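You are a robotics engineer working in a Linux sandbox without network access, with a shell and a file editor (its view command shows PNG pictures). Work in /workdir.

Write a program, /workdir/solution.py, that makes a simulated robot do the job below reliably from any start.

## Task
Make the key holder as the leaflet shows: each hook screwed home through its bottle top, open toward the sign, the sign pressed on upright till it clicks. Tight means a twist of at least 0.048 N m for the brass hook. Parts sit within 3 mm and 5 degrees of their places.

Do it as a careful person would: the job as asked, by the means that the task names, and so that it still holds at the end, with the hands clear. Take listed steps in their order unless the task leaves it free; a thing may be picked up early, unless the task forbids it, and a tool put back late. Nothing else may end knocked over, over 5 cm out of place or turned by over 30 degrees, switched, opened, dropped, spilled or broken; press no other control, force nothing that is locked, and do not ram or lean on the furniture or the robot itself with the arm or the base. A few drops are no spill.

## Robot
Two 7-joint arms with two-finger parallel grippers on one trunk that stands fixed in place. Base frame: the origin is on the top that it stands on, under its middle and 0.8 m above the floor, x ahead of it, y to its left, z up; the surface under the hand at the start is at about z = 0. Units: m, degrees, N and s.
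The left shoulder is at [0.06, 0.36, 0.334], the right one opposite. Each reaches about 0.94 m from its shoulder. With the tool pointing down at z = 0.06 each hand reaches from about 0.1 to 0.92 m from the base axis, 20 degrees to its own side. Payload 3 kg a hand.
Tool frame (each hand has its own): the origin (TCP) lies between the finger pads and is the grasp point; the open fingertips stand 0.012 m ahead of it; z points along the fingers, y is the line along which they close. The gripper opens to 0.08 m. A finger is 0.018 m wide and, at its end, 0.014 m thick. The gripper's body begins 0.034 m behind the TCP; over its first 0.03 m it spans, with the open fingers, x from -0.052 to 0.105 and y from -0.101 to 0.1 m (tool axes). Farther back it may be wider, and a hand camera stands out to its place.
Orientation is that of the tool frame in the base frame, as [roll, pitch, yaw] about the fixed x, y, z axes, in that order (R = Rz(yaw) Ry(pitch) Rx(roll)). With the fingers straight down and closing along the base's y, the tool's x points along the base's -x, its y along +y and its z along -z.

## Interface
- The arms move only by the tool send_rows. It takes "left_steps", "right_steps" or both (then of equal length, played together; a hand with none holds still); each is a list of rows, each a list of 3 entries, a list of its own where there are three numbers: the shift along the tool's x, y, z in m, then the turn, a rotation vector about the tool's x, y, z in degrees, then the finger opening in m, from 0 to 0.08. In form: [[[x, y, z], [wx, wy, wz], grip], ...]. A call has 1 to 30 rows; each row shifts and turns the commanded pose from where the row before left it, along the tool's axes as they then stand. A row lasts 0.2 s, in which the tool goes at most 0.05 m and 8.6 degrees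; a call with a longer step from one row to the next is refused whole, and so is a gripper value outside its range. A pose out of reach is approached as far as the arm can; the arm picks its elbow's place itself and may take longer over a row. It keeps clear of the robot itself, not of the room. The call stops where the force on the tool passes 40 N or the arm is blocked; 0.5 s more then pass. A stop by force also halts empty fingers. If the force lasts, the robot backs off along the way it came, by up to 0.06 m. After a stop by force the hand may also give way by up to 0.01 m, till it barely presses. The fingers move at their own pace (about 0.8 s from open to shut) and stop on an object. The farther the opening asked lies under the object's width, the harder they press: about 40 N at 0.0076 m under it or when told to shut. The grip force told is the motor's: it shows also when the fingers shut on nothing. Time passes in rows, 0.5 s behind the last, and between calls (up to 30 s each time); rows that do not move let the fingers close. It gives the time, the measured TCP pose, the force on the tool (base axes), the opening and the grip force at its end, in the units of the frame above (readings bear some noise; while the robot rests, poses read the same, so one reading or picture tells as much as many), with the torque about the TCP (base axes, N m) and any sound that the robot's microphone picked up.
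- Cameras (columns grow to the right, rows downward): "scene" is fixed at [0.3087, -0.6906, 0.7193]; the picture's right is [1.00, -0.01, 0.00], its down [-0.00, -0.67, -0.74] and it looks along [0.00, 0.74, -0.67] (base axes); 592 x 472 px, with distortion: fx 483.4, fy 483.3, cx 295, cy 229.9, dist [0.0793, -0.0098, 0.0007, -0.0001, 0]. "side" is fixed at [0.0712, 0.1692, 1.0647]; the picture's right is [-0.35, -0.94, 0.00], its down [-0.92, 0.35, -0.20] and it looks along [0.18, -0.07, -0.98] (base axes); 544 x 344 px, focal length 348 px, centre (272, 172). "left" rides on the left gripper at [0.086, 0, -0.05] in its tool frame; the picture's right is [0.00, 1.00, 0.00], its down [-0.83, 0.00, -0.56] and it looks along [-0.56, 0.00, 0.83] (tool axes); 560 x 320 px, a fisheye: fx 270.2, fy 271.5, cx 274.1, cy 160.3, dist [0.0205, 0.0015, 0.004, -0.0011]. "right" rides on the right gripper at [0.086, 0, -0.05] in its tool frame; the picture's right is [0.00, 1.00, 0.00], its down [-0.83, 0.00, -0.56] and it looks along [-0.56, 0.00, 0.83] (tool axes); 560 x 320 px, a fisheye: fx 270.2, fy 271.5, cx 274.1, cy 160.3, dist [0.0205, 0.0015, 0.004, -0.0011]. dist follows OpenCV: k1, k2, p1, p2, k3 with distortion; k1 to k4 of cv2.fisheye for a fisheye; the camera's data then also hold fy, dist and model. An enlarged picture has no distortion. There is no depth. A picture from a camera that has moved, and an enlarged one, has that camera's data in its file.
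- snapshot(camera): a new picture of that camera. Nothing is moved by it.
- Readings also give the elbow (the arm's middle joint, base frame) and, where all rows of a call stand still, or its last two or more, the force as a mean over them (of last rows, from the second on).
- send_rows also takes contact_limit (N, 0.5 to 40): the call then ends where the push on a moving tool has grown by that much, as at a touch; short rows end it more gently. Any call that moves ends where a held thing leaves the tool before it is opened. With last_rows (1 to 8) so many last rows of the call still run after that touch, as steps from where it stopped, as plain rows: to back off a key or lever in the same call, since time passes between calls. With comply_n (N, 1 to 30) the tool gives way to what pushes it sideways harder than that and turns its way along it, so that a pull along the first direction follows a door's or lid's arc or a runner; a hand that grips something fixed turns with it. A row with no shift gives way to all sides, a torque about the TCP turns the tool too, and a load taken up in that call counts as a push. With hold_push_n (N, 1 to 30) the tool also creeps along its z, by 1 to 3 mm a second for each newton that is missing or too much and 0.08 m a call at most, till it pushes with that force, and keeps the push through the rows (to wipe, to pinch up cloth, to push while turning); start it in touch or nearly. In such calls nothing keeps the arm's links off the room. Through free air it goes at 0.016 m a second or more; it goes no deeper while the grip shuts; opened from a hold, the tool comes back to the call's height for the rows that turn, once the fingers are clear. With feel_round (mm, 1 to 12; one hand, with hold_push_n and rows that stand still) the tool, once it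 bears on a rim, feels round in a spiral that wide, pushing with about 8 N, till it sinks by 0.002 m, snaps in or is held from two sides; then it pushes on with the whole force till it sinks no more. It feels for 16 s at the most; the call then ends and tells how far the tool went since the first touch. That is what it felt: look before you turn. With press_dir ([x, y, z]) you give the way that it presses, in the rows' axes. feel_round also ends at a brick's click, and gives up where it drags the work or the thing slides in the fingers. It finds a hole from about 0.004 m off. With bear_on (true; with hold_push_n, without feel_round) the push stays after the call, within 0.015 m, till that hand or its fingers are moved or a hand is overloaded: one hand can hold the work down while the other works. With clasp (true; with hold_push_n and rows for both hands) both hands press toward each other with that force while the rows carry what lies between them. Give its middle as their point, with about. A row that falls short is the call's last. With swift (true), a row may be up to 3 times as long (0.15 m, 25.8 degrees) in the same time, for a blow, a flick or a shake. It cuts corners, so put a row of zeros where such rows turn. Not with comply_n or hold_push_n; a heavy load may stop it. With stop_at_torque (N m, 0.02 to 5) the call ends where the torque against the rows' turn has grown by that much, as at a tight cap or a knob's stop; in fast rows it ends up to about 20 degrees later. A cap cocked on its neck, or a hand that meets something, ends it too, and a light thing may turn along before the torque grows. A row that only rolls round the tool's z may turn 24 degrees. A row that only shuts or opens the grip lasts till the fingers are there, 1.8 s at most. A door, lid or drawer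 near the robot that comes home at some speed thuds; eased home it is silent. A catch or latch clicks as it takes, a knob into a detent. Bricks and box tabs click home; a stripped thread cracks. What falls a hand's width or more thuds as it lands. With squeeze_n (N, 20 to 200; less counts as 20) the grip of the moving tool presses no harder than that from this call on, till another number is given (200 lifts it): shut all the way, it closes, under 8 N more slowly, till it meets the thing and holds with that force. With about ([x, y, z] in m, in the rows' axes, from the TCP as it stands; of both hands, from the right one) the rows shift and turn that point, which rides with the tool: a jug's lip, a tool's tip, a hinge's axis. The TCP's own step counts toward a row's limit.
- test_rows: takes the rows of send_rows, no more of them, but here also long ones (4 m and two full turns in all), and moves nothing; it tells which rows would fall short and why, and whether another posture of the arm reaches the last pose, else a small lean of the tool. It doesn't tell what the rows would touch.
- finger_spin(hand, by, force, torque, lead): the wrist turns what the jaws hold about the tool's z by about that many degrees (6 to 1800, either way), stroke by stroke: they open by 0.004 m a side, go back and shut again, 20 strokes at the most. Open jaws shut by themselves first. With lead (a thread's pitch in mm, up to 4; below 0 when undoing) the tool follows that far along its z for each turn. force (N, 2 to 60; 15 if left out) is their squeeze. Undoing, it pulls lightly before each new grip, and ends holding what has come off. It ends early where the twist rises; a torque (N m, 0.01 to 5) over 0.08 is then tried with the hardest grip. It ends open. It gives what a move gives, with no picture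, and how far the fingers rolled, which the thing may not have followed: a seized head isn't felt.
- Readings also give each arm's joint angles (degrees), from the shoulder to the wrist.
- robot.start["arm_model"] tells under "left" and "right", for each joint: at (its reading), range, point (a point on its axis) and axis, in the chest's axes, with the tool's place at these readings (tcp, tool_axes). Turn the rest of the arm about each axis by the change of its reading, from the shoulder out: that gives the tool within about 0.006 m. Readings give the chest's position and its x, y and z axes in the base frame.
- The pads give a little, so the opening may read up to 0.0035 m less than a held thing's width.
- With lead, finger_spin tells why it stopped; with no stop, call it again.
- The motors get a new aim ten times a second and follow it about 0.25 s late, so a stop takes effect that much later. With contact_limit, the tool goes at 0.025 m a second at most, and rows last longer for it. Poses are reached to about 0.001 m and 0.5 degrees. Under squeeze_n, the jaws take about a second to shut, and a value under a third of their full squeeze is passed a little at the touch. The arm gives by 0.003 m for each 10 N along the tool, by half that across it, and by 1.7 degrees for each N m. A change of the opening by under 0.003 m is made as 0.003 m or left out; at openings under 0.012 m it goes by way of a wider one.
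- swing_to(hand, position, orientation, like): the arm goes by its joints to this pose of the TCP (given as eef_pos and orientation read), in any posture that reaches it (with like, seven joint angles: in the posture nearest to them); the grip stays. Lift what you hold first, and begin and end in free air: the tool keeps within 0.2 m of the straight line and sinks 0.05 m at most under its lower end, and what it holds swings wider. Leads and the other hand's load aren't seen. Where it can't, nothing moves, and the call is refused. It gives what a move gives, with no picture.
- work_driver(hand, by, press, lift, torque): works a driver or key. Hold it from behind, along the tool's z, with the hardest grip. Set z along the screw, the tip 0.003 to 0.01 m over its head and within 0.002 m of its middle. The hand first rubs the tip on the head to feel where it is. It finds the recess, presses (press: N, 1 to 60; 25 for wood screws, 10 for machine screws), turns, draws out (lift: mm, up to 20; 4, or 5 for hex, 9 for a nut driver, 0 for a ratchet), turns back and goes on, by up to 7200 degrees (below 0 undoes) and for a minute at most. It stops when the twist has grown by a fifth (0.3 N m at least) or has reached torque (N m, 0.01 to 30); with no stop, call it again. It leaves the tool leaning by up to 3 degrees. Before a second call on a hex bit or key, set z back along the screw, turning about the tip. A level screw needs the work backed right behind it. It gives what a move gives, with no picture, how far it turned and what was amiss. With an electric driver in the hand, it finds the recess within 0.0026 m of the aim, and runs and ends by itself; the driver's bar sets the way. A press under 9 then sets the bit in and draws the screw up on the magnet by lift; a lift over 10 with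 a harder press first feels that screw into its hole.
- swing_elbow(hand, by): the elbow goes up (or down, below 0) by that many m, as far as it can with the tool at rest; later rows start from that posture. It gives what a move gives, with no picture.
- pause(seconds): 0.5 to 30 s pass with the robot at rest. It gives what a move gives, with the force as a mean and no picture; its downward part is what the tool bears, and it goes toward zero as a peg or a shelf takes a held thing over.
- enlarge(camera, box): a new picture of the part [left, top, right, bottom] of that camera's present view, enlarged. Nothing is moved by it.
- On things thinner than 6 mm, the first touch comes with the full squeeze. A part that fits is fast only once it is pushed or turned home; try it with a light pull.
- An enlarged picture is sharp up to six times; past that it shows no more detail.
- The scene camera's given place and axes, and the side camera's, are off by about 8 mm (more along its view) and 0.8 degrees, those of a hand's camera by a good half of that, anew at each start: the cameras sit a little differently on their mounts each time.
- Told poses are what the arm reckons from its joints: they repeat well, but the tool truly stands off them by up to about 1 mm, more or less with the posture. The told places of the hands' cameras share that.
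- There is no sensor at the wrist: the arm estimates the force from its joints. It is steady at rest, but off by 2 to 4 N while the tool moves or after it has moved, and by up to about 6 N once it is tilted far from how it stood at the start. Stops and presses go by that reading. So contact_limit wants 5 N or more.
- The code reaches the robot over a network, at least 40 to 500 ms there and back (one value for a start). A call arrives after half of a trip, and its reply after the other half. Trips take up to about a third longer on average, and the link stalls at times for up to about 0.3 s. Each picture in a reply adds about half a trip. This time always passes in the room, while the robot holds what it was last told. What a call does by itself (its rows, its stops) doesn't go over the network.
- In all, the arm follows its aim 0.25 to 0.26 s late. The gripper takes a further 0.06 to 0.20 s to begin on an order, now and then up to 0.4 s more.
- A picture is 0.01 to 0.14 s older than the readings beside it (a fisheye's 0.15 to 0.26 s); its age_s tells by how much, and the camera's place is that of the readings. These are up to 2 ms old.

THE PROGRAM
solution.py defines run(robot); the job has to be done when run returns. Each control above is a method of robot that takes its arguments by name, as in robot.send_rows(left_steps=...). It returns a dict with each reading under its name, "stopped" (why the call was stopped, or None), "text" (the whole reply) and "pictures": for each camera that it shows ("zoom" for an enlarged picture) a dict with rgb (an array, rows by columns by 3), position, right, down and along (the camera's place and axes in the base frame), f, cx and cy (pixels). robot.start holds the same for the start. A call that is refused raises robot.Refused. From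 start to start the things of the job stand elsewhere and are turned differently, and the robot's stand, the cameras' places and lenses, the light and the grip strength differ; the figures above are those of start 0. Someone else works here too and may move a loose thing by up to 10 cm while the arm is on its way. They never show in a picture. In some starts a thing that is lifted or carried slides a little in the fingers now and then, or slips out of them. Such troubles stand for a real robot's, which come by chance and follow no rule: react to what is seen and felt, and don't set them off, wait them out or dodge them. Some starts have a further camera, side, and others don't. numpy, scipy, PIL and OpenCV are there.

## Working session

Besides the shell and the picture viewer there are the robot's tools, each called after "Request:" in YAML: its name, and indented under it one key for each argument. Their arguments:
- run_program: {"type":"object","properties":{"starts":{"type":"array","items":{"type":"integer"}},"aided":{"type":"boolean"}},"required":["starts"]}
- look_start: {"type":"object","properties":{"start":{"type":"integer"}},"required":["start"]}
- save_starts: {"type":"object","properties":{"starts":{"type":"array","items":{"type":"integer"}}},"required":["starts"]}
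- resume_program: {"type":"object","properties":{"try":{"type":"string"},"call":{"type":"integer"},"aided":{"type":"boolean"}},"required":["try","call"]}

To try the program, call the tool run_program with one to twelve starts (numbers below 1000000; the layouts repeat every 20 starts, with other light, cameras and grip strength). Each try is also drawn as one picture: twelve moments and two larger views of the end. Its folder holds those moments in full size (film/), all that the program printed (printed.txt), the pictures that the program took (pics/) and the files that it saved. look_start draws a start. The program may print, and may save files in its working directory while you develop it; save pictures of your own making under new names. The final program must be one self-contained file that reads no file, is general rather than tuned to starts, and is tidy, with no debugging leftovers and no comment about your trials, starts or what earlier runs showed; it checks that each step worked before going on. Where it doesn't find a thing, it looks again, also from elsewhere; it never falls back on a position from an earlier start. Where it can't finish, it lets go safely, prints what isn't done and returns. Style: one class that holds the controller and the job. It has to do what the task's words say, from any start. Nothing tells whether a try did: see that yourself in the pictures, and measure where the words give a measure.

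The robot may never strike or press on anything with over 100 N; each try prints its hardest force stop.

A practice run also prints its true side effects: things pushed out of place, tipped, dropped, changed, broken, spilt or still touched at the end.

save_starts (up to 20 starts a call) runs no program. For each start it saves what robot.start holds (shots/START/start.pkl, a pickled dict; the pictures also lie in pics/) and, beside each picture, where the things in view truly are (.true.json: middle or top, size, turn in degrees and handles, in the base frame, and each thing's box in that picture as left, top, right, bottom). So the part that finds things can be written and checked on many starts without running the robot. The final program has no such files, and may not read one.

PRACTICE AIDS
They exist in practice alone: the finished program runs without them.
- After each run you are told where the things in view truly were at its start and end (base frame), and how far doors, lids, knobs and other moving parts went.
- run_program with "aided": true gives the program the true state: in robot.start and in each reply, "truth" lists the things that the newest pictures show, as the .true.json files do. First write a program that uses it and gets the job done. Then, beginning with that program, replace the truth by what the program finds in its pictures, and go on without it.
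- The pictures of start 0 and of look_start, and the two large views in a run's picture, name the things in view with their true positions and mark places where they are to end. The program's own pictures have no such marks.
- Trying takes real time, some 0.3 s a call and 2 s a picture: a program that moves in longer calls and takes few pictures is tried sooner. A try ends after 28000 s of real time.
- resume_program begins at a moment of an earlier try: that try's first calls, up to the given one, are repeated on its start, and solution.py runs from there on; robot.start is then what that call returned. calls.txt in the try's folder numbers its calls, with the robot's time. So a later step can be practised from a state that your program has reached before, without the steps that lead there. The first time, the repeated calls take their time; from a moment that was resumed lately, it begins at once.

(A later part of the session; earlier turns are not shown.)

Request:
run_program:
  starts: [6,4,12,16]
  aided: true

```text
start 6: the program ran to its end; ended at 426 s after 258 calls; force stops 0; side effects: keys hook0 is still touched; picture: runs/020_start6/film.png
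truly, at the start (base frame, m): drilled red top middle [0.343, 0.305, 0.015], turned 125.0 degrees; drilled orange top middle [0.434, 0.308, 0.015], turned -129.0 degrees; drilled yellow top middle [0.258, 0.287, 0.015], turned 102.0 degrees; drilled green top middle [0.199, 0.013, 0.015], turned 171.0 degrees; drilled blue top middle [0.208, 0.235, 0.015], turned -81.0 degrees; brass hook middle [0.425, 0.11, 0.061], turned -90.0 degrees; brass hook middle [0.425, 0.035, 0.061], turned -90.0 degrees; brass hook middle [0.425, -0.04, 0.061], turned -90.0 degrees; brass hook middle [0.425, -0.115, 0.061], turned -90.0 degrees; brass hook middle [0.425, -0.19, 0.061], turned -90.0 degrees; white sign middle [0.265, -0.307, 0.016], turned -56.0 degrees; key holder leaflet middle [0.64, 0.099, 0.133], turned -87.0 degrees; silver top board middle [0.36, 0.595, 0.024], turned -88.0 degrees; key holder board middle [0.33, -0.04, 0.017], turned -90.0 degrees; wooden hanger middle [0.668, 0.599, 0.006], turned -88.0 degrees; teal plaque middle [0.295, -0.04, 0.022], turned -90.0 degrees
truly, at the end (base frame, m): drilled red top middle [0.273, 0.111, 0.029], turned 126.0 degrees; drilled orange top middle [0.274, 0.036, 0.029], turned -128.0 degrees; drilled yellow top middle [0.273, -0.039, 0.029], turned 88.0 degrees; drilled green top middle [0.273, -0.114, 0.029], turned 142.0 degrees; drilled blue top middle [0.274, -0.189, 0.029], turned -60.0 degrees; brass hook middle [0.273, 0.076, 0.097], turned -89.0 degrees; brass hook middle [0.425, 0.035, 0.061], turned -90.0 degrees; brass hook middle [0.425, -0.04, 0.061], turned -90.0 degrees; brass hook middle [0.425, -0.115, 0.061], turned -90.0 degrees; brass hook middle [0.425, -0.19, 0.061], turned -90.0 degrees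; white sign middle [0.327, -0.039, 0.034], turned -90.0 degrees; teal plaque middle [0.295, -0.039, 0.022], turned -90.0 degrees; key holder board middle [0.33, -0.04, 0.017], turned -90.0 degrees; silver top board middle [0.36, 0.595, 0.024], turned -88.0 degrees; key holder leaflet middle [0.64, 0.099, 0.133], turned -87.0 degrees; wooden hanger middle [0.668, 0.599, 0.006], turned -88.0 degrees
truly, parts that move: direction switch slides from 0 (shut) to 8 (open) mm: 0 at the start, 0 to 0 on the way, 0 at the end; bit holder turns from 0 (shut) to 360 (open) degrees: 0 at the start, 0 to 0 on the way, 0 at the end; screwdriver trigger slides from 0 (shut) to 8 (open) mm: -0 at the start, -0 to -0 on the way, -0 at the end
0.13 hd -179.2 stopped in row 7 (left hand): the force on the tool changed by as much as was asked; the commanded pose now lies on the row's line, as far along as the tool got
[397]     l 2 {'contact_limit': 40} at [326.4 -39.5  54.6] off [0.1 0.  1. ] F [-0.8, -0.7, 3.4] w 0.0 Tz 0.13 hd -179.2 
[398]     l 2 {'contact_limit': 40} at [326.3 -39.2  54.5] off [0.  0.3 1.9] F [-0.9, -1.5, 5.5] w 0.0 Tz 0.16 hd -179.2 
[400]     l 2 {'contact_limit': 40} at [326.6 -39.4  54.4] off [0.3 0.1 2.8] F [-0.9, -1.4, 8.2] w 0.0 Tz 0.16 hd -179.2 
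[401]     l 2 {'contact_limit': 40} at [326.5 -39.2  53.3] off [0.2 0.3 2.7] F [-3.3, 0.4, 9.3] w 0.0 Tz 0.11 hd -179.2 heard: snap
[403] == -> True
[403] == fix_hook red
[414]  #61 hook  (array([ 1.3, -1.9, -0.2]), array([ 0.2,  0.9, -0.2]), 'tip', array([423.2, 110.4,  11.3]), 'yaw 0.5') share 0.81 ([0.425, 0.11, 0.061], -90.0, 0)
[420]     r 5 {'contact_limit': 8} at [424.5 109.8 106.3] off [-0.2 -0.3  0.2] F [-0.2, -1.4, -1.9] w 0.0195 Tz 0.26 hd 0.6 
[426]  #62 hook held (array([-0. ,  0.3,  0.2]), array([-0.4, -0.6, -1.2]), 'tip', array([272.7,  76.7,  48. ]), 'yaw -0.3') share 0.74 ([0.273, 0.076, 0.097], -89.0, 1)
[426]  #63 top red held NONE truth [0.273, 0.111, 0.029] share 0.58 
[426] TROUBLE RuntimeError("the red top doesn't show in its seat")
[426] == -> False
[426] == fix_hook orange
[426]  put down
[426]   refused 0 of 0 [] FAILED
[426] TROUBLE RuntimeError('there is no room to put the red hook down')
[426] == -> False
[426] == fix_hook yellow
[426]  put down
[426]   refused 0 of 0 [] FAILED
[426] TROUBLE RuntimeError('there is no room to put the red hook down')
[426] == -> False
[426] == fix_hook green
[426]  put down
[426]   refused 0 of 0 [] FAILED
[426] TROUBLE RuntimeError('there is no room to put the red hook down')
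[426] == -> False
[426] == fix_hook blue
[426]  put down
[426]   refused 0 of 0 [] FAILED
[426] TROUBLE RuntimeError('there is no room to put the red hook down')
[426] == -> False
[426] == <lambda>
[426]  put down
[426]   refused 0 of 0 [] FAILED
[426] TROUBLE RuntimeError('there is no room to put the red hook down')
[426]  put down
[426]   refused 0 of 0 [] FAILED
[426] TROUBLE RuntimeError('there is no room to put the red hook down')
[426] == -> False
Not done: the hook on the red top is not screwed home; the hook on the orange top is not screwed home; the hook on the yellow top is not screwed home; the hook on the green top is not screwed home; the hook on the blue top is not screwed home

start 4: the program ran to its end; ended at 368 s after 181 calls; force stops 0; side effects: none; picture: runs/020_start4/film.png
truly, at the start (base frame, m): drilled red top middle [0.189, 0.205, 0.015], turned -31.0 degrees; drilled orange top middle [0.303, 0.287, 0.015], turned 45.0 degrees; drilled yellow top middle [0.418, 0.327, 0.006], turned 47.0 degrees; drilled green top middle [0.383, 0.166, 0.015], turned 121.0 degrees; drilled blue top middle [0.195, 0.059, 0.015], turned -173.0 degrees; brass hook middle [0.425, 0.11, 0.061], turned -90.0 degrees; brass hook middle [0.425, 0.035, 0.061], turned -90.0 degrees; brass hook middle [0.425, -0.04, 0.061], turned -90.0 degrees; brass hook middle [0.425, -0.115, 0.061], turned -90.0 degrees; brass hook middle [0.425, -0.19, 0.061], turned -90.0 degrees; white sign middle [0.272, -0.292, 0.016], turned -19.0 degrees; key holder leaflet middle [0.655, 0.133, 0.133], turned -101.0 degrees; cordless screwdriver middle [0.488, -0.557, 0.13], turned -28.0 degrees; direction switch middle [0.483, -0.559, 0.16], slid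 to 0.0 (shut 0.0, open 0.008); screwdriver trigger middle [0.498, -0.562, 0.14], slid to -0.0 (shut 0.0, open 0.008); key holder board middle [0.33, -0.04, 0.017], turned -90.0 degrees
truly, at the end (base frame, m): drilled red top middle [0.273, 0.111, 0.029], turned -47.0 degrees; drilled orange top middle [0.273, 0.034, 0.029], turned 30.0 degrees; drilled yellow top middle [0.418, 0.327, 0.006], turned 47.0 degrees; drilled green top middle [0.383, 0.166, 0.015], turned 121.0 degrees; drilled blue top middle [0.195, 0.059, 0.015], turned -173.0 degrees; brass hook middle [0.425, 0.11, 0.061], turned -90.0 degrees; brass hook middle [0.425, 0.035, 0.061], turned -90.0 degrees; brass hook middle [0.425, -0.04, 0.061], turned -90.0 degrees; brass hook middle [0.425, -0.115, 0.061], turned -90.0 degrees; brass hook middle [0.425, -0.19, 0.061], turned -90.0 degrees; white sign middle [0.272, -0.292, 0.016], turned -19.0 degrees; direction switch middle [0.483, -0.559, 0.16], slid to 0.0 (shut 0.0, open 0.008); bit holder middle [0.57, -0.601, 0.189], turned to 0.0 degrees (shut 0.0, open 360.0); cordless screwdriver middle [0.488, -0.557, 0.13], turned -28.0 degrees; screwdriver trigger middle [0.498, -0.562, 0.14], slid to -0.0 (shut 0.0, open 0.008); silver top board middle [0.36, 0.595, 0.024], turned -88.0 degrees
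truly, parts that move: direction switch slides from 0 (shut) to 8 (open) mm: 0 at the start, 0 to 0 on the way, 0 at the end; screwdriver trigger slides from 0 (shut) to 8 (open) mm: -0 at the start, -0 to -0 on the way, -0 at the end; bit holder turns from 0 (shut) to 360 (open) degrees: 0 at the start, 0 to 0 on the way, 0 at the end
87.8 204.   24.6] off [-0.4  0.4 -0.3] F [0.8, 0.7, -1.0] w 0.038 Tz 0.02 hd 0.0 
[68]  picked red right tilt 0 lean 1 heading 0 w 0.0289
[71]  #5 top red held [272.7 109.   66.6] tilt 0.5 err [-1.3 -1.  -1.4] ttilt 0 share 1.00 slid [-0.  -0.7  0.6]
[71]   seat [-1.6 -0.4 -1.2] share 0.70
[76]     r 9 {'contact_limit': 8} at [271.8 110.6  41.5] off [0.3 0.2 5.2] F [0.5, 0.8, 0.4] w 0.0287 Tz -0.02 hd -15.4 stopped in row 8 (right hand): the force on the tool changed by as much as was asked; the commanded pose now lies on the row's line, as far along as the tool got
[78]     r 5 {'contact_limit': 8} at [271.7 110.6  41.5] off [0.2 0.2 5.2] F [0.3, 0.4, 0.1] w 0.0287 Tz -0.02 hd -15.4 stopped in row 5 (right hand): the force on the tool changed by as much as was asked; the commanded pose now lies on the row's line, as far along as the tool got
[81]  #8 top red  [272.4 109.2  28.7] tilt 0.4 err [-0.6 -1.8 -0.3] ttilt 0 share 0.81 
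[81] == -> True
[81] == seat_top orange
[87]  #10 top orange  [302.  285.9  14.1] tilt 0.1 err [-1.  -1.1 -0.9] ttilt 0 share 0.95 
[96]     r 5 {'contact_limit': 8} at [302.1 286.   25. ] off [ 0.1  0.1 -0.4] F [-0.5, 0.1, 0.1] w 0.0376 Tz -0.06 hd -15.0 
[99]  picked orange right tilt 0 lean 0 heading -15 w 0.0289
[102]  #11 top orange held [273.4  33.5  65.1] tilt 1.2 err [-1.6 -0.5 -0.9] ttilt 0 share 0.98 slid [ 0.5 -1.  -0.5]
[102]   seat [-0.5 -0.5  0.3] share 0.85
[108]     r 9 {'contact_limit': 8} at [272.   34.6  39.8] off [-0.5 -0.6  0.8] F [-1.3, 1.4, 0.2] w 0.0289 Tz -0.01 hd -30.4 
[112]  #14 top orange  [272.9  33.   28.9] tilt 0.6 err [-0.1 -1.  -0.1] ttilt 0 share 0.88 
[112] == -> True
[112] == seat_top yellow
[112]  search yellow
[146] TROUBLE RuntimeError('the yellow top is nowhere in sight')
[146]  search yellow
[177] TROUBLE RuntimeError('the yellow top is nowhere in sight')
[177]  search yellow
[208] TROUBLE RuntimeError('the yellow top is nowhere in sight')
[208]  search yellow
[239] TROUBLE RuntimeError('the yellow top is nowhere in sight')
[239]  search yellow
[270] TROUBLE RuntimeError('the yellow top is nowhere in sight')
[270]  search yellow
[301] TROUBLE RuntimeError('the yellow top is nowhere in sight')
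[301]  search yellow
[332] TROUBLE RuntimeError('the yellow top is nowhere in sight')
[332]  search yellow
[363] TROUBLE RuntimeError('the yellow top is nowhere in sight')
[363] == -> False
[363] == <lambda>
[368] == -> True
Not done: the yellow top is not in place, and the steps after it are not done

start 12: the program ran to its end; ended at 337 s after 247 calls; force stops 0; side effects: none; picture: runs/020_start12/film.png
truly, at the start (base frame, m): drilled red top middle [0.178, 0.154, 0.012], turned 173.0 degrees; drilled orange top middle [0.18, 0.317, 0.013], turned 6.0 degrees; drilled yellow top middle [0.424, 0.321, 0.015], turned 55.0 degrees; drilled green top middle [0.398, 0.243, 0.015], turned 60.0 degrees; drilled blue top middle [0.241, 0.33, 0.015], turned 132.0 degrees; brass hook middle [0.425, 0.16, 0.061], turned -90.0 degrees; brass hook middle [0.425, 0.085, 0.061], turned -90.0 degrees; brass hook middle [0.425, 0.01, 0.061], turned -90.0 degrees; brass hook middle [0.425, -0.065, 0.061], turned -90.0 degrees; brass hook middle [0.425, -0.14, 0.061], turned -90.0 degrees; white sign middle [0.3, -0.349, 0.013], turned -179.0 degrees; key holder leaflet middle [0.614, 0.116, 0.133], turned -90.0 degrees; orange spray button middle [0.77, -0.47, 0.19], slid to -0.0 (shut 0.0, open 0.003); wooden hanger middle [0.668, 0.649, 0.006], turned -88.0 degrees; silver top board middle [0.36, 0.645, 0.024], turned -88.0 degrees; orange spray paint can middle [0.77, -0.47, 0.09], turned -90.0 degrees
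truly, at the end (base frame, m): drilled red top middle [0.274, 0.161, 0.029], turned 144.0 degrees; drilled orange top middle [0.18, 0.317, 0.013], turned 6.0 degrees; drilled yellow top middle [0.424, 0.321, 0.015], turned 55.0 degrees; drilled green top middle [0.398, 0.243, 0.015], turned 60.0 degrees; drilled blue top middle [0.241, 0.33, 0.015], turned 132.0 degrees; brass hook middle [0.425, 0.16, 0.061], turned -90.0 degrees; brass hook middle [0.425, 0.085, 0.061], turned -90.0 degrees; brass hook middle [0.425, 0.01, 0.061], turned -90.0 degrees; brass hook middle [0.425, -0.065, 0.061], turned -90.0 degrees; brass hook middle [0.425, -0.14, 0.061], turned -90.0 degrees; white sign middle [0.3, -0.349, 0.013], turned -179.0 degrees; bit holder middle [0.57, -0.551, 0.189], turned to 0.0 degrees (shut 0.0, open 360.0); direction switch middle [0.483, -0.509, 0.16], slid to 0.0 (shut 0.0, open 0.008); cordless screwdriver middle [0.488, -0.507, 0.13], turned -28.0 degrees; silver top board middle [0.36, 0.645, 0.024], turned -88.0 degrees; battery pack middle [0.487, -0.507, 0.03], turned -28.0 degrees
truly, parts that move: orange spray button slides from 0 (shut) to 3 (open) mm: -0 at the start, -0 to -0 on the way, -0 at the end; direction switch slides from 0 (shut) to 8 (open) mm: 0 at the start, 0 to 0 on the way, 0 at the end; bit holder turns from 0 (shut) to 360 (open) degrees: 0 at the start, 0 to 0 on the way, 0 at the end
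untimeError('no hand can get at the orange top')
[197]   refused 7 of 7 ['r [0.176 0.318 0.023] t30 [  0.64 290.66]', 'r [0.175 0.317 0.023] t31 [  0.59 283.62]'] FAILED
[204]  #20 top orange  [179.7 317.5  11.9] tilt 32.7 err [-0.3  0.5 -1.1] ttilt 33 share 0.82 
[215]   refused 5 of 7 ['r [0.176 0.318 0.023] t30 [  0.64 290.66]', 'r [0.179 0.316 0.023] t49 [  0.57 103.93]'] 
[222]  #22 top orange  [179.9 317.8  12.1] tilt 33.0 err [-0.1  0.8 -0.9] ttilt 33 share 0.90 
[232]   refused 5 of 5 ['r [0.176 0.318 0.024] t30 [  0.64 290.65]', 'r [0.179 0.316 0.023] t49 [  0.57 103.91]'] FAILED
[232]  slide free orange
[232]   refused 0 of 0 [] FAILED
[232] TROUBLE RuntimeError('no hand can get at the orange top')
[237]   refused 5 of 5 ['r [0.176 0.318 0.024] t30 [  0.64 290.65]', 'r [0.175 0.317 0.024] t31 [  0.59 283.6 ]'] FAILED
[244]  #24 top orange  [180.  317.4  11.9] tilt 32.7 err [-0.   0.4 -1.1] ttilt 33 share 0.81 
[254]   refused 5 of 7 ['r [0.176 0.317 0.023] t30 [  0.64 290.68]', 'r [0.179 0.316 0.024] t49 [  0.6  113.06]'] 
[270]   refused 4 of 7 ['r [0.176 0.317 0.023] t30 [  0.64 290.68]', 'r [0.176 0.317 0.023] t31 [  0.59 283.63]'] 
[276]  #26 top orange  [180.  317.9  11.8] tilt 33.0 err [ 0.   0.9 -1.2] ttilt 33 share 0.91 
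[286]   refused 5 of 5 ['r [0.176 0.318 0.023] t30 [  0.64 290.67]', 'r [0.179 0.316 0.023] t49 [  0.57 103.94]'] FAILED
[286]  slide free orange
[286]   refused 0 of 0 [] FAILED
[286] TROUBLE RuntimeError('no hand can get at the orange top')
[286]   refused 1 of 5 ['r [0.176 0.318 0.023] t30 [  0.64 290.67]'] 
[302]  #28 top orange  [179.6 317.7  12.2] tilt 32.7 err [-0.4  0.7 -0.8] ttilt 33 share 0.85 
[312]   refused 5 of 5 ['r [0.176 0.318 0.024] t30 [  0.64 290.64]', 'r [0.179 0.316 0.023] t49 [  0.57 103.9 ]'] FAILED
[312]  slide free orange
[312]   refused 0 of 0 [] FAILED
[312] TROUBLE RuntimeError('no hand can get at the orange top')
[318]   refused 5 of 5 ['r [0.176 0.318 0.024] t30 [  0.64 290.64]', 'r [0.175 0.317 0.024] t31 [  0.59 283.59]'] FAILED
[325]  #30 top orange  [179.8 317.6  12.2] tilt 32.6 err [-0.2  0.6 -0.8] ttilt 33 share 0.81 
[335]   refused 7 of 7 ['r [0.176 0.318 0.024] t30 [  0.64 290.65]', 'r [0.179 0.316 0.023] t49 [  0.57 103.91]'] FAILED
[335]  slide free orange
[335]   refused 0 of 0 [] FAILED
[335] TROUBLE RuntimeError('no hand can get at the orange top')
[335] == -> False
[335] == <lambda>
[337] == -> True
Not done: the orange top is not in place, and the steps after it are not done

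start 16: the program ran to its end; ended at 275 s after 215 calls; force stops 0; side effects: none; picture: runs/020_start16/film.png
truly, at the start (base frame, m): drilled red top middle [0.434, 0.368, 0.012], turned -177.0 degrees; drilled orange top middle [0.187, 0.043, 0.015], turned 81.0 degrees; drilled yellow top middle [0.202, 0.1, 0.015], turned 160.0 degrees; drilled green top middle [0.196, 0.365, 0.013], turned -147.0 degrees; drilled blue top middle [0.261, 0.316, 0.015], turned 46.0 degrees; brass hook middle [0.425, 0.16, 0.061], turned -90.0 degrees; brass hook middle [0.425, 0.085, 0.061], turned -90.0 degrees; brass hook middle [0.425, 0.01, 0.061], turned -90.0 degrees; brass hook middle [0.425, -0.065, 0.061], turned -90.0 degrees; brass hook middle [0.425, -0.14, 0.061], turned -90.0 degrees; white sign middle [0.323, -0.292, 0.016], turned -151.0 degrees; key holder leaflet middle [0.688, 0.096, 0.133], turned -75.0 degrees; key holder board middle [0.33, 0.01, 0.017], turned -90.0 degrees; teal plaque middle [0.295, 0.01, 0.022], turned -90.0 degrees; orange spray button middle [0.77, -0.47, 0.19], slid to -0.0 (shut 0.0, open 0.003)
truly, at the end (base frame, m): drilled red top middle [0.272, 0.159, 0.029], turned -130.0 degrees; drilled orange top middle [0.272, 0.084, 0.029], turned 95.0 degrees; drilled yellow top middle [0.202, 0.1, 0.015], turned 160.0 degrees; drilled green top middle [0.196, 0.365, 0.013], turned -147.0 degrees; drilled blue top middle [0.261, 0.316, 0.015], turned 46.0 degrees; brass hook middle [0.425, 0.16, 0.061], turned -90.0 degrees; brass hook middle [0.425, 0.085, 0.061], turned -90.0 degrees; brass hook middle [0.425, 0.01, 0.061], turned -90.0 degrees; brass hook middle [0.425, -0.065, 0.061], turned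 -90.0 degrees; brass hook middle [0.425, -0.14, 0.061], turned -90.0 degrees; white sign middle [0.323, -0.292, 0.016], turned -151.0 degrees; bit holder middle [0.57, -0.551, 0.189], turned to 0.0 degrees (shut 0.0, open 360.0); direction switch middle [0.483, -0.509, 0.16], slid to 0.0 (shut 0.0, open 0.008); cordless screwdriver middle [0.488, -0.507, 0.13], turned -28.0 degrees; silver top board middle [0.36, 0.645, 0.024], turned -89.0 degrees; battery pack middle [0.487, -0.507, 0.03], turned -28.0 degrees
truly, parts that move: orange spray button slides from 0 (shut) to 3 (open) mm: -0 at the start, -0 to -0 on the way, -0 at the end; bit holder turns from 0 (shut) to 360 (open) degrees: 0 at the start, 0 to 0 on the way, 0 at the end; direction switch slides from 0 (shut) to 8 (open) mm: 0 at the start, 0 to 0 on the way, 0 at the end; screwdriver trigger slides from 0 (shut) to 8 (open) mm: -0 at the start, -0 to -0 on the way, -0 at the end
ing -165 w 0.0286
[192]  #35 top orange held [276.2  84.9  64.8] tilt 1.1 err [ 1.2 -0.1 -1.2] ttilt 1 share 1.00 slid [ 2.   0.6 -1.5]
[192]   seat [-2.2  0.   0.1] share 0.93
[197]     l 9 {'contact_limit': 8} at [271.1  83.4  41.5] off [ 0.3 -0.2  1.2] F [1.6, -0.5, 1.5] w 0.0286 Tz 0.32 hd -164.7 
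[199]  #38 top orange  [271.1  83.3  29.3] tilt 1.0 err [-0.9 -0.7  0.3] ttilt 0 share 0.95 
[203]  #40 top orange  [271.5  83.   29.2] tilt 1.1 err [-0.5 -1.   0.2] ttilt 0 share 0.95 
[211]     l 5 {'contact_limit': 8} at [271.1  83.3  40.8] off [-0.6  0.2  0.3] F [0.7, -1.4, 0.6] w 0.0376 Tz 0.46 hd -165.2 
[213]  picked orange left tilt 0 lean 1 heading -165 w 0.0288
[215]  #41 top orange held [275.4  85.6  65.2] tilt 1.7 err [ 0.4 -0.4 -0.8] ttilt 1 share 1.00 slid [ 1.4  0.8 -1. ]
[215]   seat [-2.5 -0.3  0.2] share 0.95
[220]     l 9 {'contact_limit': 8} at [270.9  83.6  40.4] off [0.1 0.  0.4] F [-1.3, -0.5, 3.2] w 0.0288 Tz 0.31 hd -165.5 
[223]  #44 top orange  [271.1  83.3  29.5] tilt 1.0 err [-0.9 -0.7  0.5] ttilt 0 share 0.97 
[227]  #46 top orange  [270.7  83.4  29.5] tilt 1.1 err [-1.3 -0.6  0.5] ttilt 0 share 0.92 
[235]     l 5 {'contact_limit': 8} at [271.6  83.6  40.6] off [ 0.7  0.1 -0.2] F [-0.1, -1.1, 1.5] w 0.0381 Tz 0.31 hd -150.1 
[237]  picked orange left tilt 0 lean 1 heading -150 w 0.0286
[239]  #47 top orange held [276.9  85.3  65.5] tilt 2.0 err [-0.1  0.3 -0.5] ttilt 2 share 1.00 slid [ 1.8  1.2 -1.5]
[239]   seat [-2.5 -0.  -0. ] share 0.93
[244]     l 9 {'contact_limit': 8} at [272.   83.5  41.7] off [ 0.1 -0.2  0.8] F [-0.4, -0.3, 1.7] w 0.0286 Tz 0.16 hd -150.2 
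[247]  #50 top orange  [271.   83.1  29.4] tilt 1.0 err [-1.  -0.9  0.4] ttilt 0 share 0.91 
[250]  #52 top orange  [271.2  82.9  29.4] tilt 1.1 err [-0.8 -1.1  0.4] ttilt 0 share 0.95 
[259]     l 5 {'contact_limit': 8} at [271.8  83.2  40.8] off [0.4 0.2 0.1] F [-0.4, -0.8, 2.3] w 0.0383 Tz 0.38 hd -150.1 
[261]  picked orange left tilt 0 lean 1 heading -150 w 0.0286
[263]  #53 top orange held [276.4  85.3  65.5] tilt 1.7 err [ 0.4  0.3 -0.5] ttilt 1 share 1.00 slid [ 1.5  1.2 -1.3]
[263]   seat [-2.4 -0.   0. ] share 0.92
[268]     l 9 {'contact_limit': 8} at [271.8  83.7  41.1] off [0.2 0.1 0.8] F [-0.6, -1.1, 3.3] w 0.0286 Tz 0.23 hd -150.2 
[270]  #56 top orange  [271.1  83.4  29.4] tilt 1.1 err [-0.9 -0.6  0.4] ttilt 0 share 0.94 
[270] == -> False
[270] == <lambda>
[275] == -> True
Not done: the orange top is not in place, and the steps after it are not done
```

```bash
cd /workdir && wc -l src/*.py && cat src/a_head.py src/b_control.py
```

```text
   79 src/a_head.py
  302 src/b_control.py
  333 src/c_camera.py
  173 src/d_find.py
  303 src/e_job.py
  138 src/f_hook.py
   43 src/g_run.py
 1371 total
"""Makes the key holder: tops into their seats, the sign onto its pegs, the hooks screwed home.

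Poses are 4 x 4 matrices, lengths are metres and angles degrees. The plaque's frame lies on the
table under its middle, with x toward the hook rack and y toward the red seat.
"""
import re

import cv2
import numpy as np
from scipy.optimize import least_squares
from scipy.spatial.transform import Rotation

MM = 0.001
UP = np.array([0.0, 0.0, 1.0])

# The arms: side of the trunk, and the turn that the last joint allows, counted from straight out.
SIDE = {'left': 1, 'right': -1}
WRIST_RANGE = {'left': (-29, 299), 'right': (61, 389)}
WRIST_BACK, WRIST_ASIDE = 0.207, 0.088
ARM_SPAN = (0.2, 0.705)
UPRIGHT_RADIUS = 0.091
PARK_OUT, PARK_ASIDE, PARK_HEIGHT = 0.37, 0.24, 0.38
FINGERTIP = 0.012
GAP = 0.038

# Solids as (x from, x to, y from, y to, z from, z to): the hand in the tool's frame, ...
HAND = [(-0.022, 0.022, -0.102, 0.102, -0.11, -0.034), (-0.032, 0.032, -0.06, 0.06, -0.11, -0.06),
        (-0.052, -0.026, -0.016, 0.016, -0.081, -0.046), (0.068, 0.095, -0.022, 0.022, -0.085, -0.049),
        (0.032, 0.106, -0.022, 0.022, -0.095, -0.06)]
FOREARM = (-0.06, 0.06, -0.06, 0.06, -0.30, -0.12)
# ... in the plaque's frame the board with what is fixed on it ...
BOARD = (-0.11, 0.18, -0.35, 0.35, 0.0, 0.009)
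PLAQUE = (-0.055, 0.055, -0.19, 0.19, 0.009, 0.027)
RACK = (0.115, 0.145, -0.19, 0.19, 0.009, 0.032)
FITTINGS = [(-0.068, 0.068, -0.11, 0.11, 0.009, 0.018), (-0.033, 0.033, -0.203, 0.203, 0.009, 0.018),
            (0.152, 0.172, -0.295, 0.295, 0.009, 0.033), (0.028, 0.036, 0.036, 0.044, 0.027, 0.035),
            (0.028, 0.036, -0.044, -0.036, 0.027, 0.035), RACK]
# ... and the room left to the things on either side of the board, and to the leaflet that leans behind it.
KEEP_OUT = [(0.09, 0.7, -1.0, -0.46, 0.0, 0.23), (-0.11, 0.09, -1.0, -0.48, 0.0, 0.035),
            (-0.15, 0.7, 0.45, 1.0, 0.0, 0.035)]
LEAFLET, LEAFLET_X, LEAFLET_LEAN = (0.0, 0.3, -0.25, 0.5, -0.1, 0.315), 0.215, 28

# The leaflet's order of the tops, with each one's hue, the leeway of that hue and its least saturation.
TOPS = {'red': (3, 11, 0.35), 'orange': (21, 7, 0.5), 'yellow': (49, 8, 0.45),
        'green': (126, 22, 0.3), 'blue': (219, 16, 0.3)}
TEAL = (178, 16, 0.25)
SEAT_X, SEAT_PITCH, SEAT_FLOOR, SEAT_RADIUS, PILOT_RADIUS = -0.022, 0.075, 0.023, 0.016, 0.0019
TOP_RADIUS, TOP_HEIGHT, TOP_HOLE, TOP_GRIP = 0.015, 0.012, 0.0025, 0.0173
TOP_PROFILE = [(0.0149, 0.0), (0.0147, 0.011), (0.01455, 0.0116), (0.0137, 0.012)]

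SIGN = (-0.06, 0.06, -0.015, 0.015, 0.0, 0.014)
SIGN_X, SIGN_GRIP = 0.032, 0.016
PEG_Y = 0.04
PEG_PROFILE = [(0.004, 0.0), (0.004, 0.006), (0.00275, 0.008)]
LETTERS = [np.array(outline) * MM for outline in (
    [(-20.5, 10.3), (-20.5, -10.2), (-16.4, -10.2), (-16.4, -0.6), (-14.3, -10.2), (-10.2, -10.2), (-12.8, 0.9),
     (-10.5, 10.3), (-14.6, 10.3), (-16.4, 2.4), (-16.4, 10.3)],
    [(-9.3, 10.3), (-9.3, -10.2), (-0.9, -10.2), (-0.9, -6.2), (-5.2, -6.2), (-5.2, -1.5), (-1.3, -1.5), (-1.3, 2.4),
     (-5.2, 2.4), (-5.2, 6.3), (-1.1, 6.3), (-1.1, 10.3)],
    [(-0.2, 10.3), (2.9, -3.3), (2.9, -10.2), (6.7, -10.2), (6.7, -3.3), (9.9, 10.3), (5.9, 10.3), (4.8, 3.6),
     (3.7, 10.3)],
    [(15.4, 10.5), (12.8, 10.0), (11.4, 8.8), (10.6, 6.8), (10.7, 4.0), (11.7, 1.6), (15.9, -2.8), (16.5, -4.3),
     (16.4, -6.2), (15.5, -6.9), (14.5, -6.1), (14.5, -2.6), (10.6, -2.6), (10.7, -6.0), (11.3, -8.3), (13.0, -9.9),
     (15.7, -10.5), (18.3, -9.9), (19.7, -8.5), (20.5, -5.9), (20.5, -2.8), (19.4, -0.2), (15.2, 4.1), (14.4, 5.9),
     (15.3, 7.0), (16.3, 6.3), (16.4, 4.4), (20.4, 4.4), (20.2, 6.9), (19.4, 8.8), (17.8, 10.1)])]

# A hook, from the top of its loop down, with x the way that it is open.
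RACK_X, HOOK_RACKED, HOOK_SET = 0.13, 0.108, 0.113
HOOK_LOOP = (-0.025, 0.025, -0.005, 0.005, -0.046, 0.002)
HOOK_SHANK = (-0.005, 0.005, -0.005, 0.005, -0.096, -0.046)
WIRE_RADIUS, HOOK_TIP = 0.00165, np.array([0.0, 0.0, -0.0968])
WIRE = np.array([(x, 0, z) for x, z in (
    (21.5, -31), (22.6, -20.5), (20.1, -12.5), (14.5, -5), (5.3, -1), (-4.2, -0.5), (-13.2, -4.2), (-19.7, -11),
    (-22.7, -20), (-22.5, -29), (-18.2, -37.7), (-3.5, -49.7), (0, -55.7), (0, -73))]) * MM
COLLAR_PROFILE = [(0.00165, -0.073), (0.0048, -0.0752), (0.0048, -0.076)]
THREAD_PROFILE = [(0.00175, -0.085), (0.00175, -0.0928), (0.0001, -0.0968)]
PITCH, HALF_TURNS, PAST_HOME = 0.0005, 12, 7



class KeyHolder:
    """The controller of the two arms and their cameras, and the job that is done with them."""

    def __init__(self, robot):
        self.robot = robot
        self.reading = dict(robot.start)
        chest = np.array(robot.start['chest position'])
        self.shoulder = {hand: chest + robot.start['arm_model'][hand]['point'][0] for hand in SIDE}
        self.uprights = np.array([chest[:2] - (0.03, 0)] + [shoulder[:2] for shoulder in self.shoulder.values()])
        self.bulk = np.vstack([self.filled(solid, 0.04) for solid in HAND + [FOREARM]])
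        self.aim = {hand: self.measured(hand) for hand in SIDE}
        self.opening = dict.fromkeys(SIDE, 0.08)
        self.lens = {hand: robot.start['pictures'][hand] for hand in SIDE}
        self.mount = {hand: self.between(self.aim[hand], self.told_camera(self.lens[hand])) for hand in SIDE}
        self.mount_error = {hand: np.eye(4) for hand in SIDE}
        self.hand = None
        self.held = None
        self.plaque = None
        self.parts = {}
        self.loose = [*TOPS, 'sign']
        self.clicked = False

    # ---- Geometry ----

    @staticmethod
    def pose(shift=(0, 0, 0), turn=(0, 0, 0)):
        pose = np.eye(4)
        pose[:3, :3] = Rotation.from_rotvec(np.array(turn, float), degrees=True).as_matrix()
        pose[:3, 3] = shift
        return pose

    @staticmethod
    def turn_of(pose):
        return Rotation.from_matrix(pose[:3, :3]).as_rotvec(degrees=True)

    @staticmethod
    def between(start, end):
        return np.linalg.inv(start) @ end

    @staticmethod
    def carry(pose, points):
        return np.asarray(points, float) @ pose[:3, :3].T + pose[:3, 3]

    @staticmethod
    def tilt_of(pose):
        return np.degrees(np.arccos(min(1.0, abs(pose[2, 2]))))

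    @staticmethod
    def heading_of(pose):
        return np.degrees(np.arctan2(pose[1, 0], pose[0, 0]))

    @staticmethod
    def wrapped(angle, middle=0.0):
        return (angle - middle + 180) % 360 - 180 + middle

    @staticmethod
    def ring(radius, height=0.0, count=48):
        angles = np.arange(count) * 2 * np.pi / count
        return np.c_[radius * np.cos(angles), radius * np.sin(angles), np.full(count, height)]

    @staticmethod
    def filled(solid, spacing):
        spans = [np.linspace(low, high, int(np.ceil((high - low) / spacing)) + 1)
                 for low, high in np.reshape(solid, (3, 2))]
        return np.stack(np.meshgrid(*spans), -1).reshape(-1, 3)

    @staticmethod
    def combinations(*choices):
        return np.stack(np.meshgrid(*choices), -1).reshape(-1, len(choices)).astype(float)

    def close(self, pose, other, distance, angle):
        step = self.between(pose, other)
        return np.linalg.norm(step[:3, 3]) < distance and np.linalg.norm(self.turn_of(step)) < angle

    def raised(self, pose, height):
        return self.pose(height * UP) @ pose

    def backed(self, tool, distance):
        return tool @ self.pose((0, 0, -distance))

    def downward(self, point, heading, lean=0.0):
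        """The tool pointing down at a point, its camera toward a heading, leant about its closing line."""
        return self.pose(point, heading * UP) @ self.pose(turn=(180, 0, 0)) @ self.pose(turn=(0, lean, 0))

    def swing(self, axis, onto=UP):
        """The shortest turn that takes the direction onto to the direction axis."""
        hinge = np.cross(onto, axis)
        sine = np.linalg.norm(hinge)
        return hinge / max(sine, 1e-9) * np.degrees(np.arctan2(sine, onto @ axis))

    # ---- Reach and room ----

    def wrist(self, hand, tool):
        """How far the wrist is from the shoulder, and the last joint's turn, for a pose of the tool."""
        along = tool[:3, 2]
        flange = tool[:3, 3] - WRIST_BACK * along - self.shoulder[hand]
        outward = flange - (flange @ along) * along
        outward /= np.linalg.norm(outward)
        turn = np.degrees(np.arctan2(-tool[:3, 0] @ np.cross(along, outward), tool[:3, 0] @ outward))
        return np.linalg.norm(flange - WRIST_ASIDE * outward), self.wrapped(turn, np.mean(WRIST_RANGE[hand]))

    def elbow_room(self, hand, tool):
        """How freely the hand moves near the robot itself: zero where it can go no nearer, one where it is free."""
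        aside = np.linalg.norm(self.carry(tool, self.bulk)[:, None, :2] - self.uprights, axis=2).min()
        return min((aside - UPRIGHT_RADIUS) / 0.02, (self.wrist(hand, tool)[0] - ARM_SPAN[0]) / 0.07)

    def strain(self, hand, tool):
        """Zero for a pose in easy reach, one at the edge of the arm's range, infinite beyond it."""
        span, turn = self.wrist(hand, tool)
        low, high = WRIST_RANGE[hand]
        spare = min(self.elbow_room(hand, tool), (ARM_SPAN[1] - span) / 0.035, (min(turn - low, high - turn) - 5) / 35)
        return max(0.0, 1 - spare) if spare >= 0 else np.inf

    def obstacles(self, but=None):
        """All that stands in the way, as frame, solid and the rounding of its upright edges."""
        found = [(np.eye(4), (-1, 2, -2, 2, -1, 0.28 if self.plaque is None else 0.0), 0.0)]
        if self.plaque is not None:
            found += [(self.plaque, solid, 0.0) for solid in [BOARD, PLAQUE] + FITTINGS + KEEP_OUT]
            found.append((self.plaque @ self.pose((LEAFLET_X, 0, 0), (0, LEAFLET_LEAN, 0)), LEAFLET, 0.0))
        for name, pose in self.parts.items():
            if name != but and not (self.held and self.held[0] == name):
                found += [(pose, solid, rounding) for solid, rounding in self.shape(name)]
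        frames = np.linalg.inv(np.array([frame for frame, _, _ in found]))
        solids = np.array([solid for _, solid, _ in found]).reshape(-1, 3, 2)
        frames[:, :3, 3] -= solids.mean(2)
        return frames, np.diff(solids)[..., 0] / 2, np.array([rounding for _, _, rounding in found])

    @staticmethod
    def shape(name):
        if name in TOPS:
            return [((-TOP_RADIUS, TOP_RADIUS, -TOP_RADIUS, TOP_RADIUS, 0.0, TOP_HEIGHT), TOP_RADIUS)]
        return [(SIGN, 0.0)] if name == 'sign' else [(HOOK_LOOP, 0.0), (HOOK_SHANK, 0.0)]

    def body(self, opening, load=None):
        """Points that fill the hand, and the part that it holds, in the tool's frame."""
        half = opening / 2
        finger = np.vstack([self.filled((-0.009, 0.009, half, half + 0.0145, -0.004, FINGERTIP), 0.006),
                            self.filled((-0.01, 0.01, half + 0.006, half + 0.027, -0.034, -0.014), 0.011)])
        points = [finger, finger * (1, -1, 1), self.filled(FOREARM, 0.04)]
        points += [self.filled(solid, 0.015) for solid in HAND]
        if load:
            points += [self.carry(load[1], self.filled(solid, 0.012)) for solid, _ in self.shape(load[0])]
        return np.vstack(points)

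    def room(self, pose, points, obstacles):
        """The least distance from points, given in a pose's frame, to the obstacles."""
        frames, halves, roundings = obstacles
        placed = frames @ pose
        beyond = np.abs(points @ placed[:, :3, :3].transpose(0, 2, 1) + placed[:, None, :3, 3]) - halves[:, None]
        flat = np.maximum(beyond[..., :2] + roundings[:, None, None], 0)
        aside = np.maximum(np.hypot(flat[..., 0], flat[..., 1]) - roundings[:, None], 0)
        return np.hypot(aside, np.maximum(beyond[..., 2], 0)).min()

    # ---- Motion ----

    def measured(self, hand):
        pose = self.pose(self.reading[hand + '_eef_pos'])
        pose[:3, :3] = Rotation.from_euler('xyz', self.reading[hand + '_orientation'], degrees=True).as_matrix()
        return pose

    def width(self):
        return self.reading[self.hand + '_width']

    def rows(self, poses):
        steps = [self.between(start, end) for start, end in zip([self.aim[self.hand]] + poses, poses)]
        return [[step[:3, 3].tolist(), self.turn_of(step).tolist(), self.opening[self.hand]] for step in steps]

    def send(self, rows, **options):
        """Plays rows on the working hand. Tells whether a stop that the options ask for ended them."""
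        hand = self.hand
        reply = self.robot.send_rows(**{hand + '_steps': rows}, **options)
        self.reading.update(reply)
        self.clicked |= any(sound in str(reply.get('heard')) for sound in ('snap', 'click'))
        for shift, turn, _ in rows:
            self.aim[hand] = self.aim[hand] @ self.pose(shift, turn)
        short = 'out of reach' in reply['text'] and not self.close(self.aim[hand], self.measured(hand), 0.004, 3)
        if reply['stopped'] or short:
            self.aim[hand] = self.measured(hand)
        if self.held and self.width() < self.held[2] / 2:
            name, self.held = self.held[0], None
            self.parts.pop(name, None)
            raise RuntimeError(f'the {self.title(name)} left the fingers')
        if short or (reply['stopped'] and not {'contact_limit', 'stop_at_torque'} & set(options)):
            raise RuntimeError(reply['stopped'] or 'a pose was out of reach')
        return bool(reply['stopped'])

    def follow(self, poses, **options):
        rows = self.rows(poses)
        return any(self.send(rows[first:first + 30], **options) for first in range(0, len(rows), 30))

    def line(self, start, end, pace=0.04):
        shift, turn = end[:3, 3] - start[:3, 3], self.turn_of(self.between(start, end))
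        count = max(1, int(np.ceil(max(np.linalg.norm(shift) / pace, np.linalg.norm(turn) / 8.4))))
        return [self.pose(shift * share) @ start @ self.pose(turn=turn * share)
                for share in np.arange(1, count + 1) / count]

    def move(self, goal, pace=0.04, rest=0, **options):
        return self.follow(self.line(self.aim[self.hand], goal, pace) + [goal] * rest, **options)

    def settle_at(self, goal):
        """Goes to a near pose and takes out what the arm is left off it by."""
        self.move(goal, 0.02, rest=2)
        self.aim[self.hand] = self.measured(self.hand)
        if np.linalg.norm((self.aim[self.hand] - goal)[:3, 3]) > 0.3 * MM:
            self.move(goal, rest=1)

    def feel_to(self, goal, pace, enough=0.0):
        """Moves toward a goal till the tool meets something, or is near enough. Returns how far short it is left.

        The force that the arm reckons can mimic a touch, so a touch counts only if a second go gets no farther.
        """
        short = np.inf
        while self.move(goal, pace, contact_limit=8):
            before, short = short, np.linalg.norm((self.aim[self.hand] - goal)[:3, 3])
            if short <= enough or before - short < 0.8 * MM:
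                return short
        return 0.0

    def set_opening(self, opening, **options):
        self.opening[self.hand] = opening
        self.send([[[0, 0, 0], [0, 0, 0], opening]], **options)

    def sweep(self, start, goal):
        """Poses from start to goal that turn the wrist the way that it can go."""
        ends = []
        for tool in (start, goal):
            lean = self.swing(-tool[:3, 2])
            out = tool[:3, 3] - WRIST_BACK * tool[:3, 2] - self.shoulder[self.hand]
            heading = self.wrapped(self.heading_of(self.pose(turn=-lean) @ tool),
                                   np.degrees(np.arctan2(out[1], out[0])) + self.wrist(self.hand, tool)[1])
            ends.append(np.r_[tool[:3, 3], lean, heading])
        change = ends[1] - ends[0]
        count = max(1, int(np.ceil(max(np.linalg.norm(change[:3]) / 0.038, np.linalg.norm(change[3:]) / 8))))
        return [self.pose(state[:3], state[3:6]) @ self.downward((0, 0, 0), state[6])
                for state in np.linspace(ends[0], ends[1], count + 1)]

    def arched(self, poses, direction, free):
        """The poses, each shifted in a direction till it is free, and then as far as makes them one arch."""
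        needs = [next((shift for shift in np.arange(0, 0.4, 0.01) if free(self.pose(shift * direction) @ pose)), 0.0)
                 for pose in poses]
        arch = np.array(needs)
        for first in range(len(needs)):
            for last in range(first + 2, len(needs)):
                chord = np.linspace(needs[first], needs[last], last - first + 1)
                arch[first:last + 1] = np.maximum(arch[first:last + 1], chord)
        return [self.pose(shift * direction) @ pose for pose, shift in zip(poses, arch)]

    def route(self, goal):
        """Poses to the goal that bow out from the robot and arch over all obstacles."""
        hand, start = self.hand, self.aim[self.hand]
        points, obstacles = self.body(max(self.width(), self.opening[hand]), self.held), self.obstacles()
        poses = self.sweep(start, goal)
        if len(poses) > 2:
            bowed = self.arched(poses, np.array([1.0, 0, 0]), lambda pose: self.elbow_room(hand, pose) > 0.6)
            poses = [start] + bowed[1:-1] + [goal]
        poses = self.arched(poses, UP, lambda pose: self.room(pose, points, obstacles) > 0.016)
        rise, fall = poses[0][2, 3] > start[2, 3] + MM, poses[-1][2, 3] > goal[2, 3] + MM
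        poses = [start] + poses[:1] * 2 * int(rise) + poses[1:] + [poses[-1], goal] * int(fall)
        return [pose for before, after in zip(poses, poses[1:]) for pose in self.line(before, after, 0.048)]

    def reaches(self, poses):
        """Asks the robot whether the working hand can follow these poses, once it is clear of where it is."""
        poses = poses[::-1][::len(poses) // 28 + 1][::-1]
        text = self.robot.test_rows(**{self.hand + '_steps': self.rows(poses)})['text']
        short = re.search(r'fall short: row (?:\d+, )*(\d+)', text)
        return short is None or int(short[1]) <= min(3, len(poses) - 4)

    def travel(self, goal, opening=None):
        if opening is not None:
            self.opening[self.hand] = opening
        self.follow(self.route(goal) + [goal] * 2)
        self.aim[self.hand] = self.measured(self.hand)

    def park(self):
        if self.hand:
            place = self.shoulder[self.hand] + (PARK_OUT, PARK_ASIDE * SIDE[self.hand], 0)
            self.travel(self.downward((*place[:2], PARK_HEIGHT), 180))
            self.hand = None

    def use(self, hand):
        """Makes this the working hand; the other one waits out of its way."""
        if self.hand != hand:
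            self.park()
            self.hand = hand

    def first_in_reach(self, options):
        """Of (cost, hand, poses to pass, ...) the cheapest that the robot says it can follow."""
        options = sorted((option for option in options if option[0] < np.inf), key=lambda option: option[0])
        refusals = dict.fromkeys(SIDE, 0)
        while options:
            option = min(options, key=lambda option: option[0] + 0.15 * refusals[option[1]]
                         + 0.4 * (option[1] != self.hand))
            options = [other for other in options if other is not option]
            self.use(option[1])
            if self.reaches(self.route(option[2][0]) + list(option[2][1:])):
                return option
            refusals[option[1]] += 1
            if sum(refusals.values()) > 60:
                break
        return None
```

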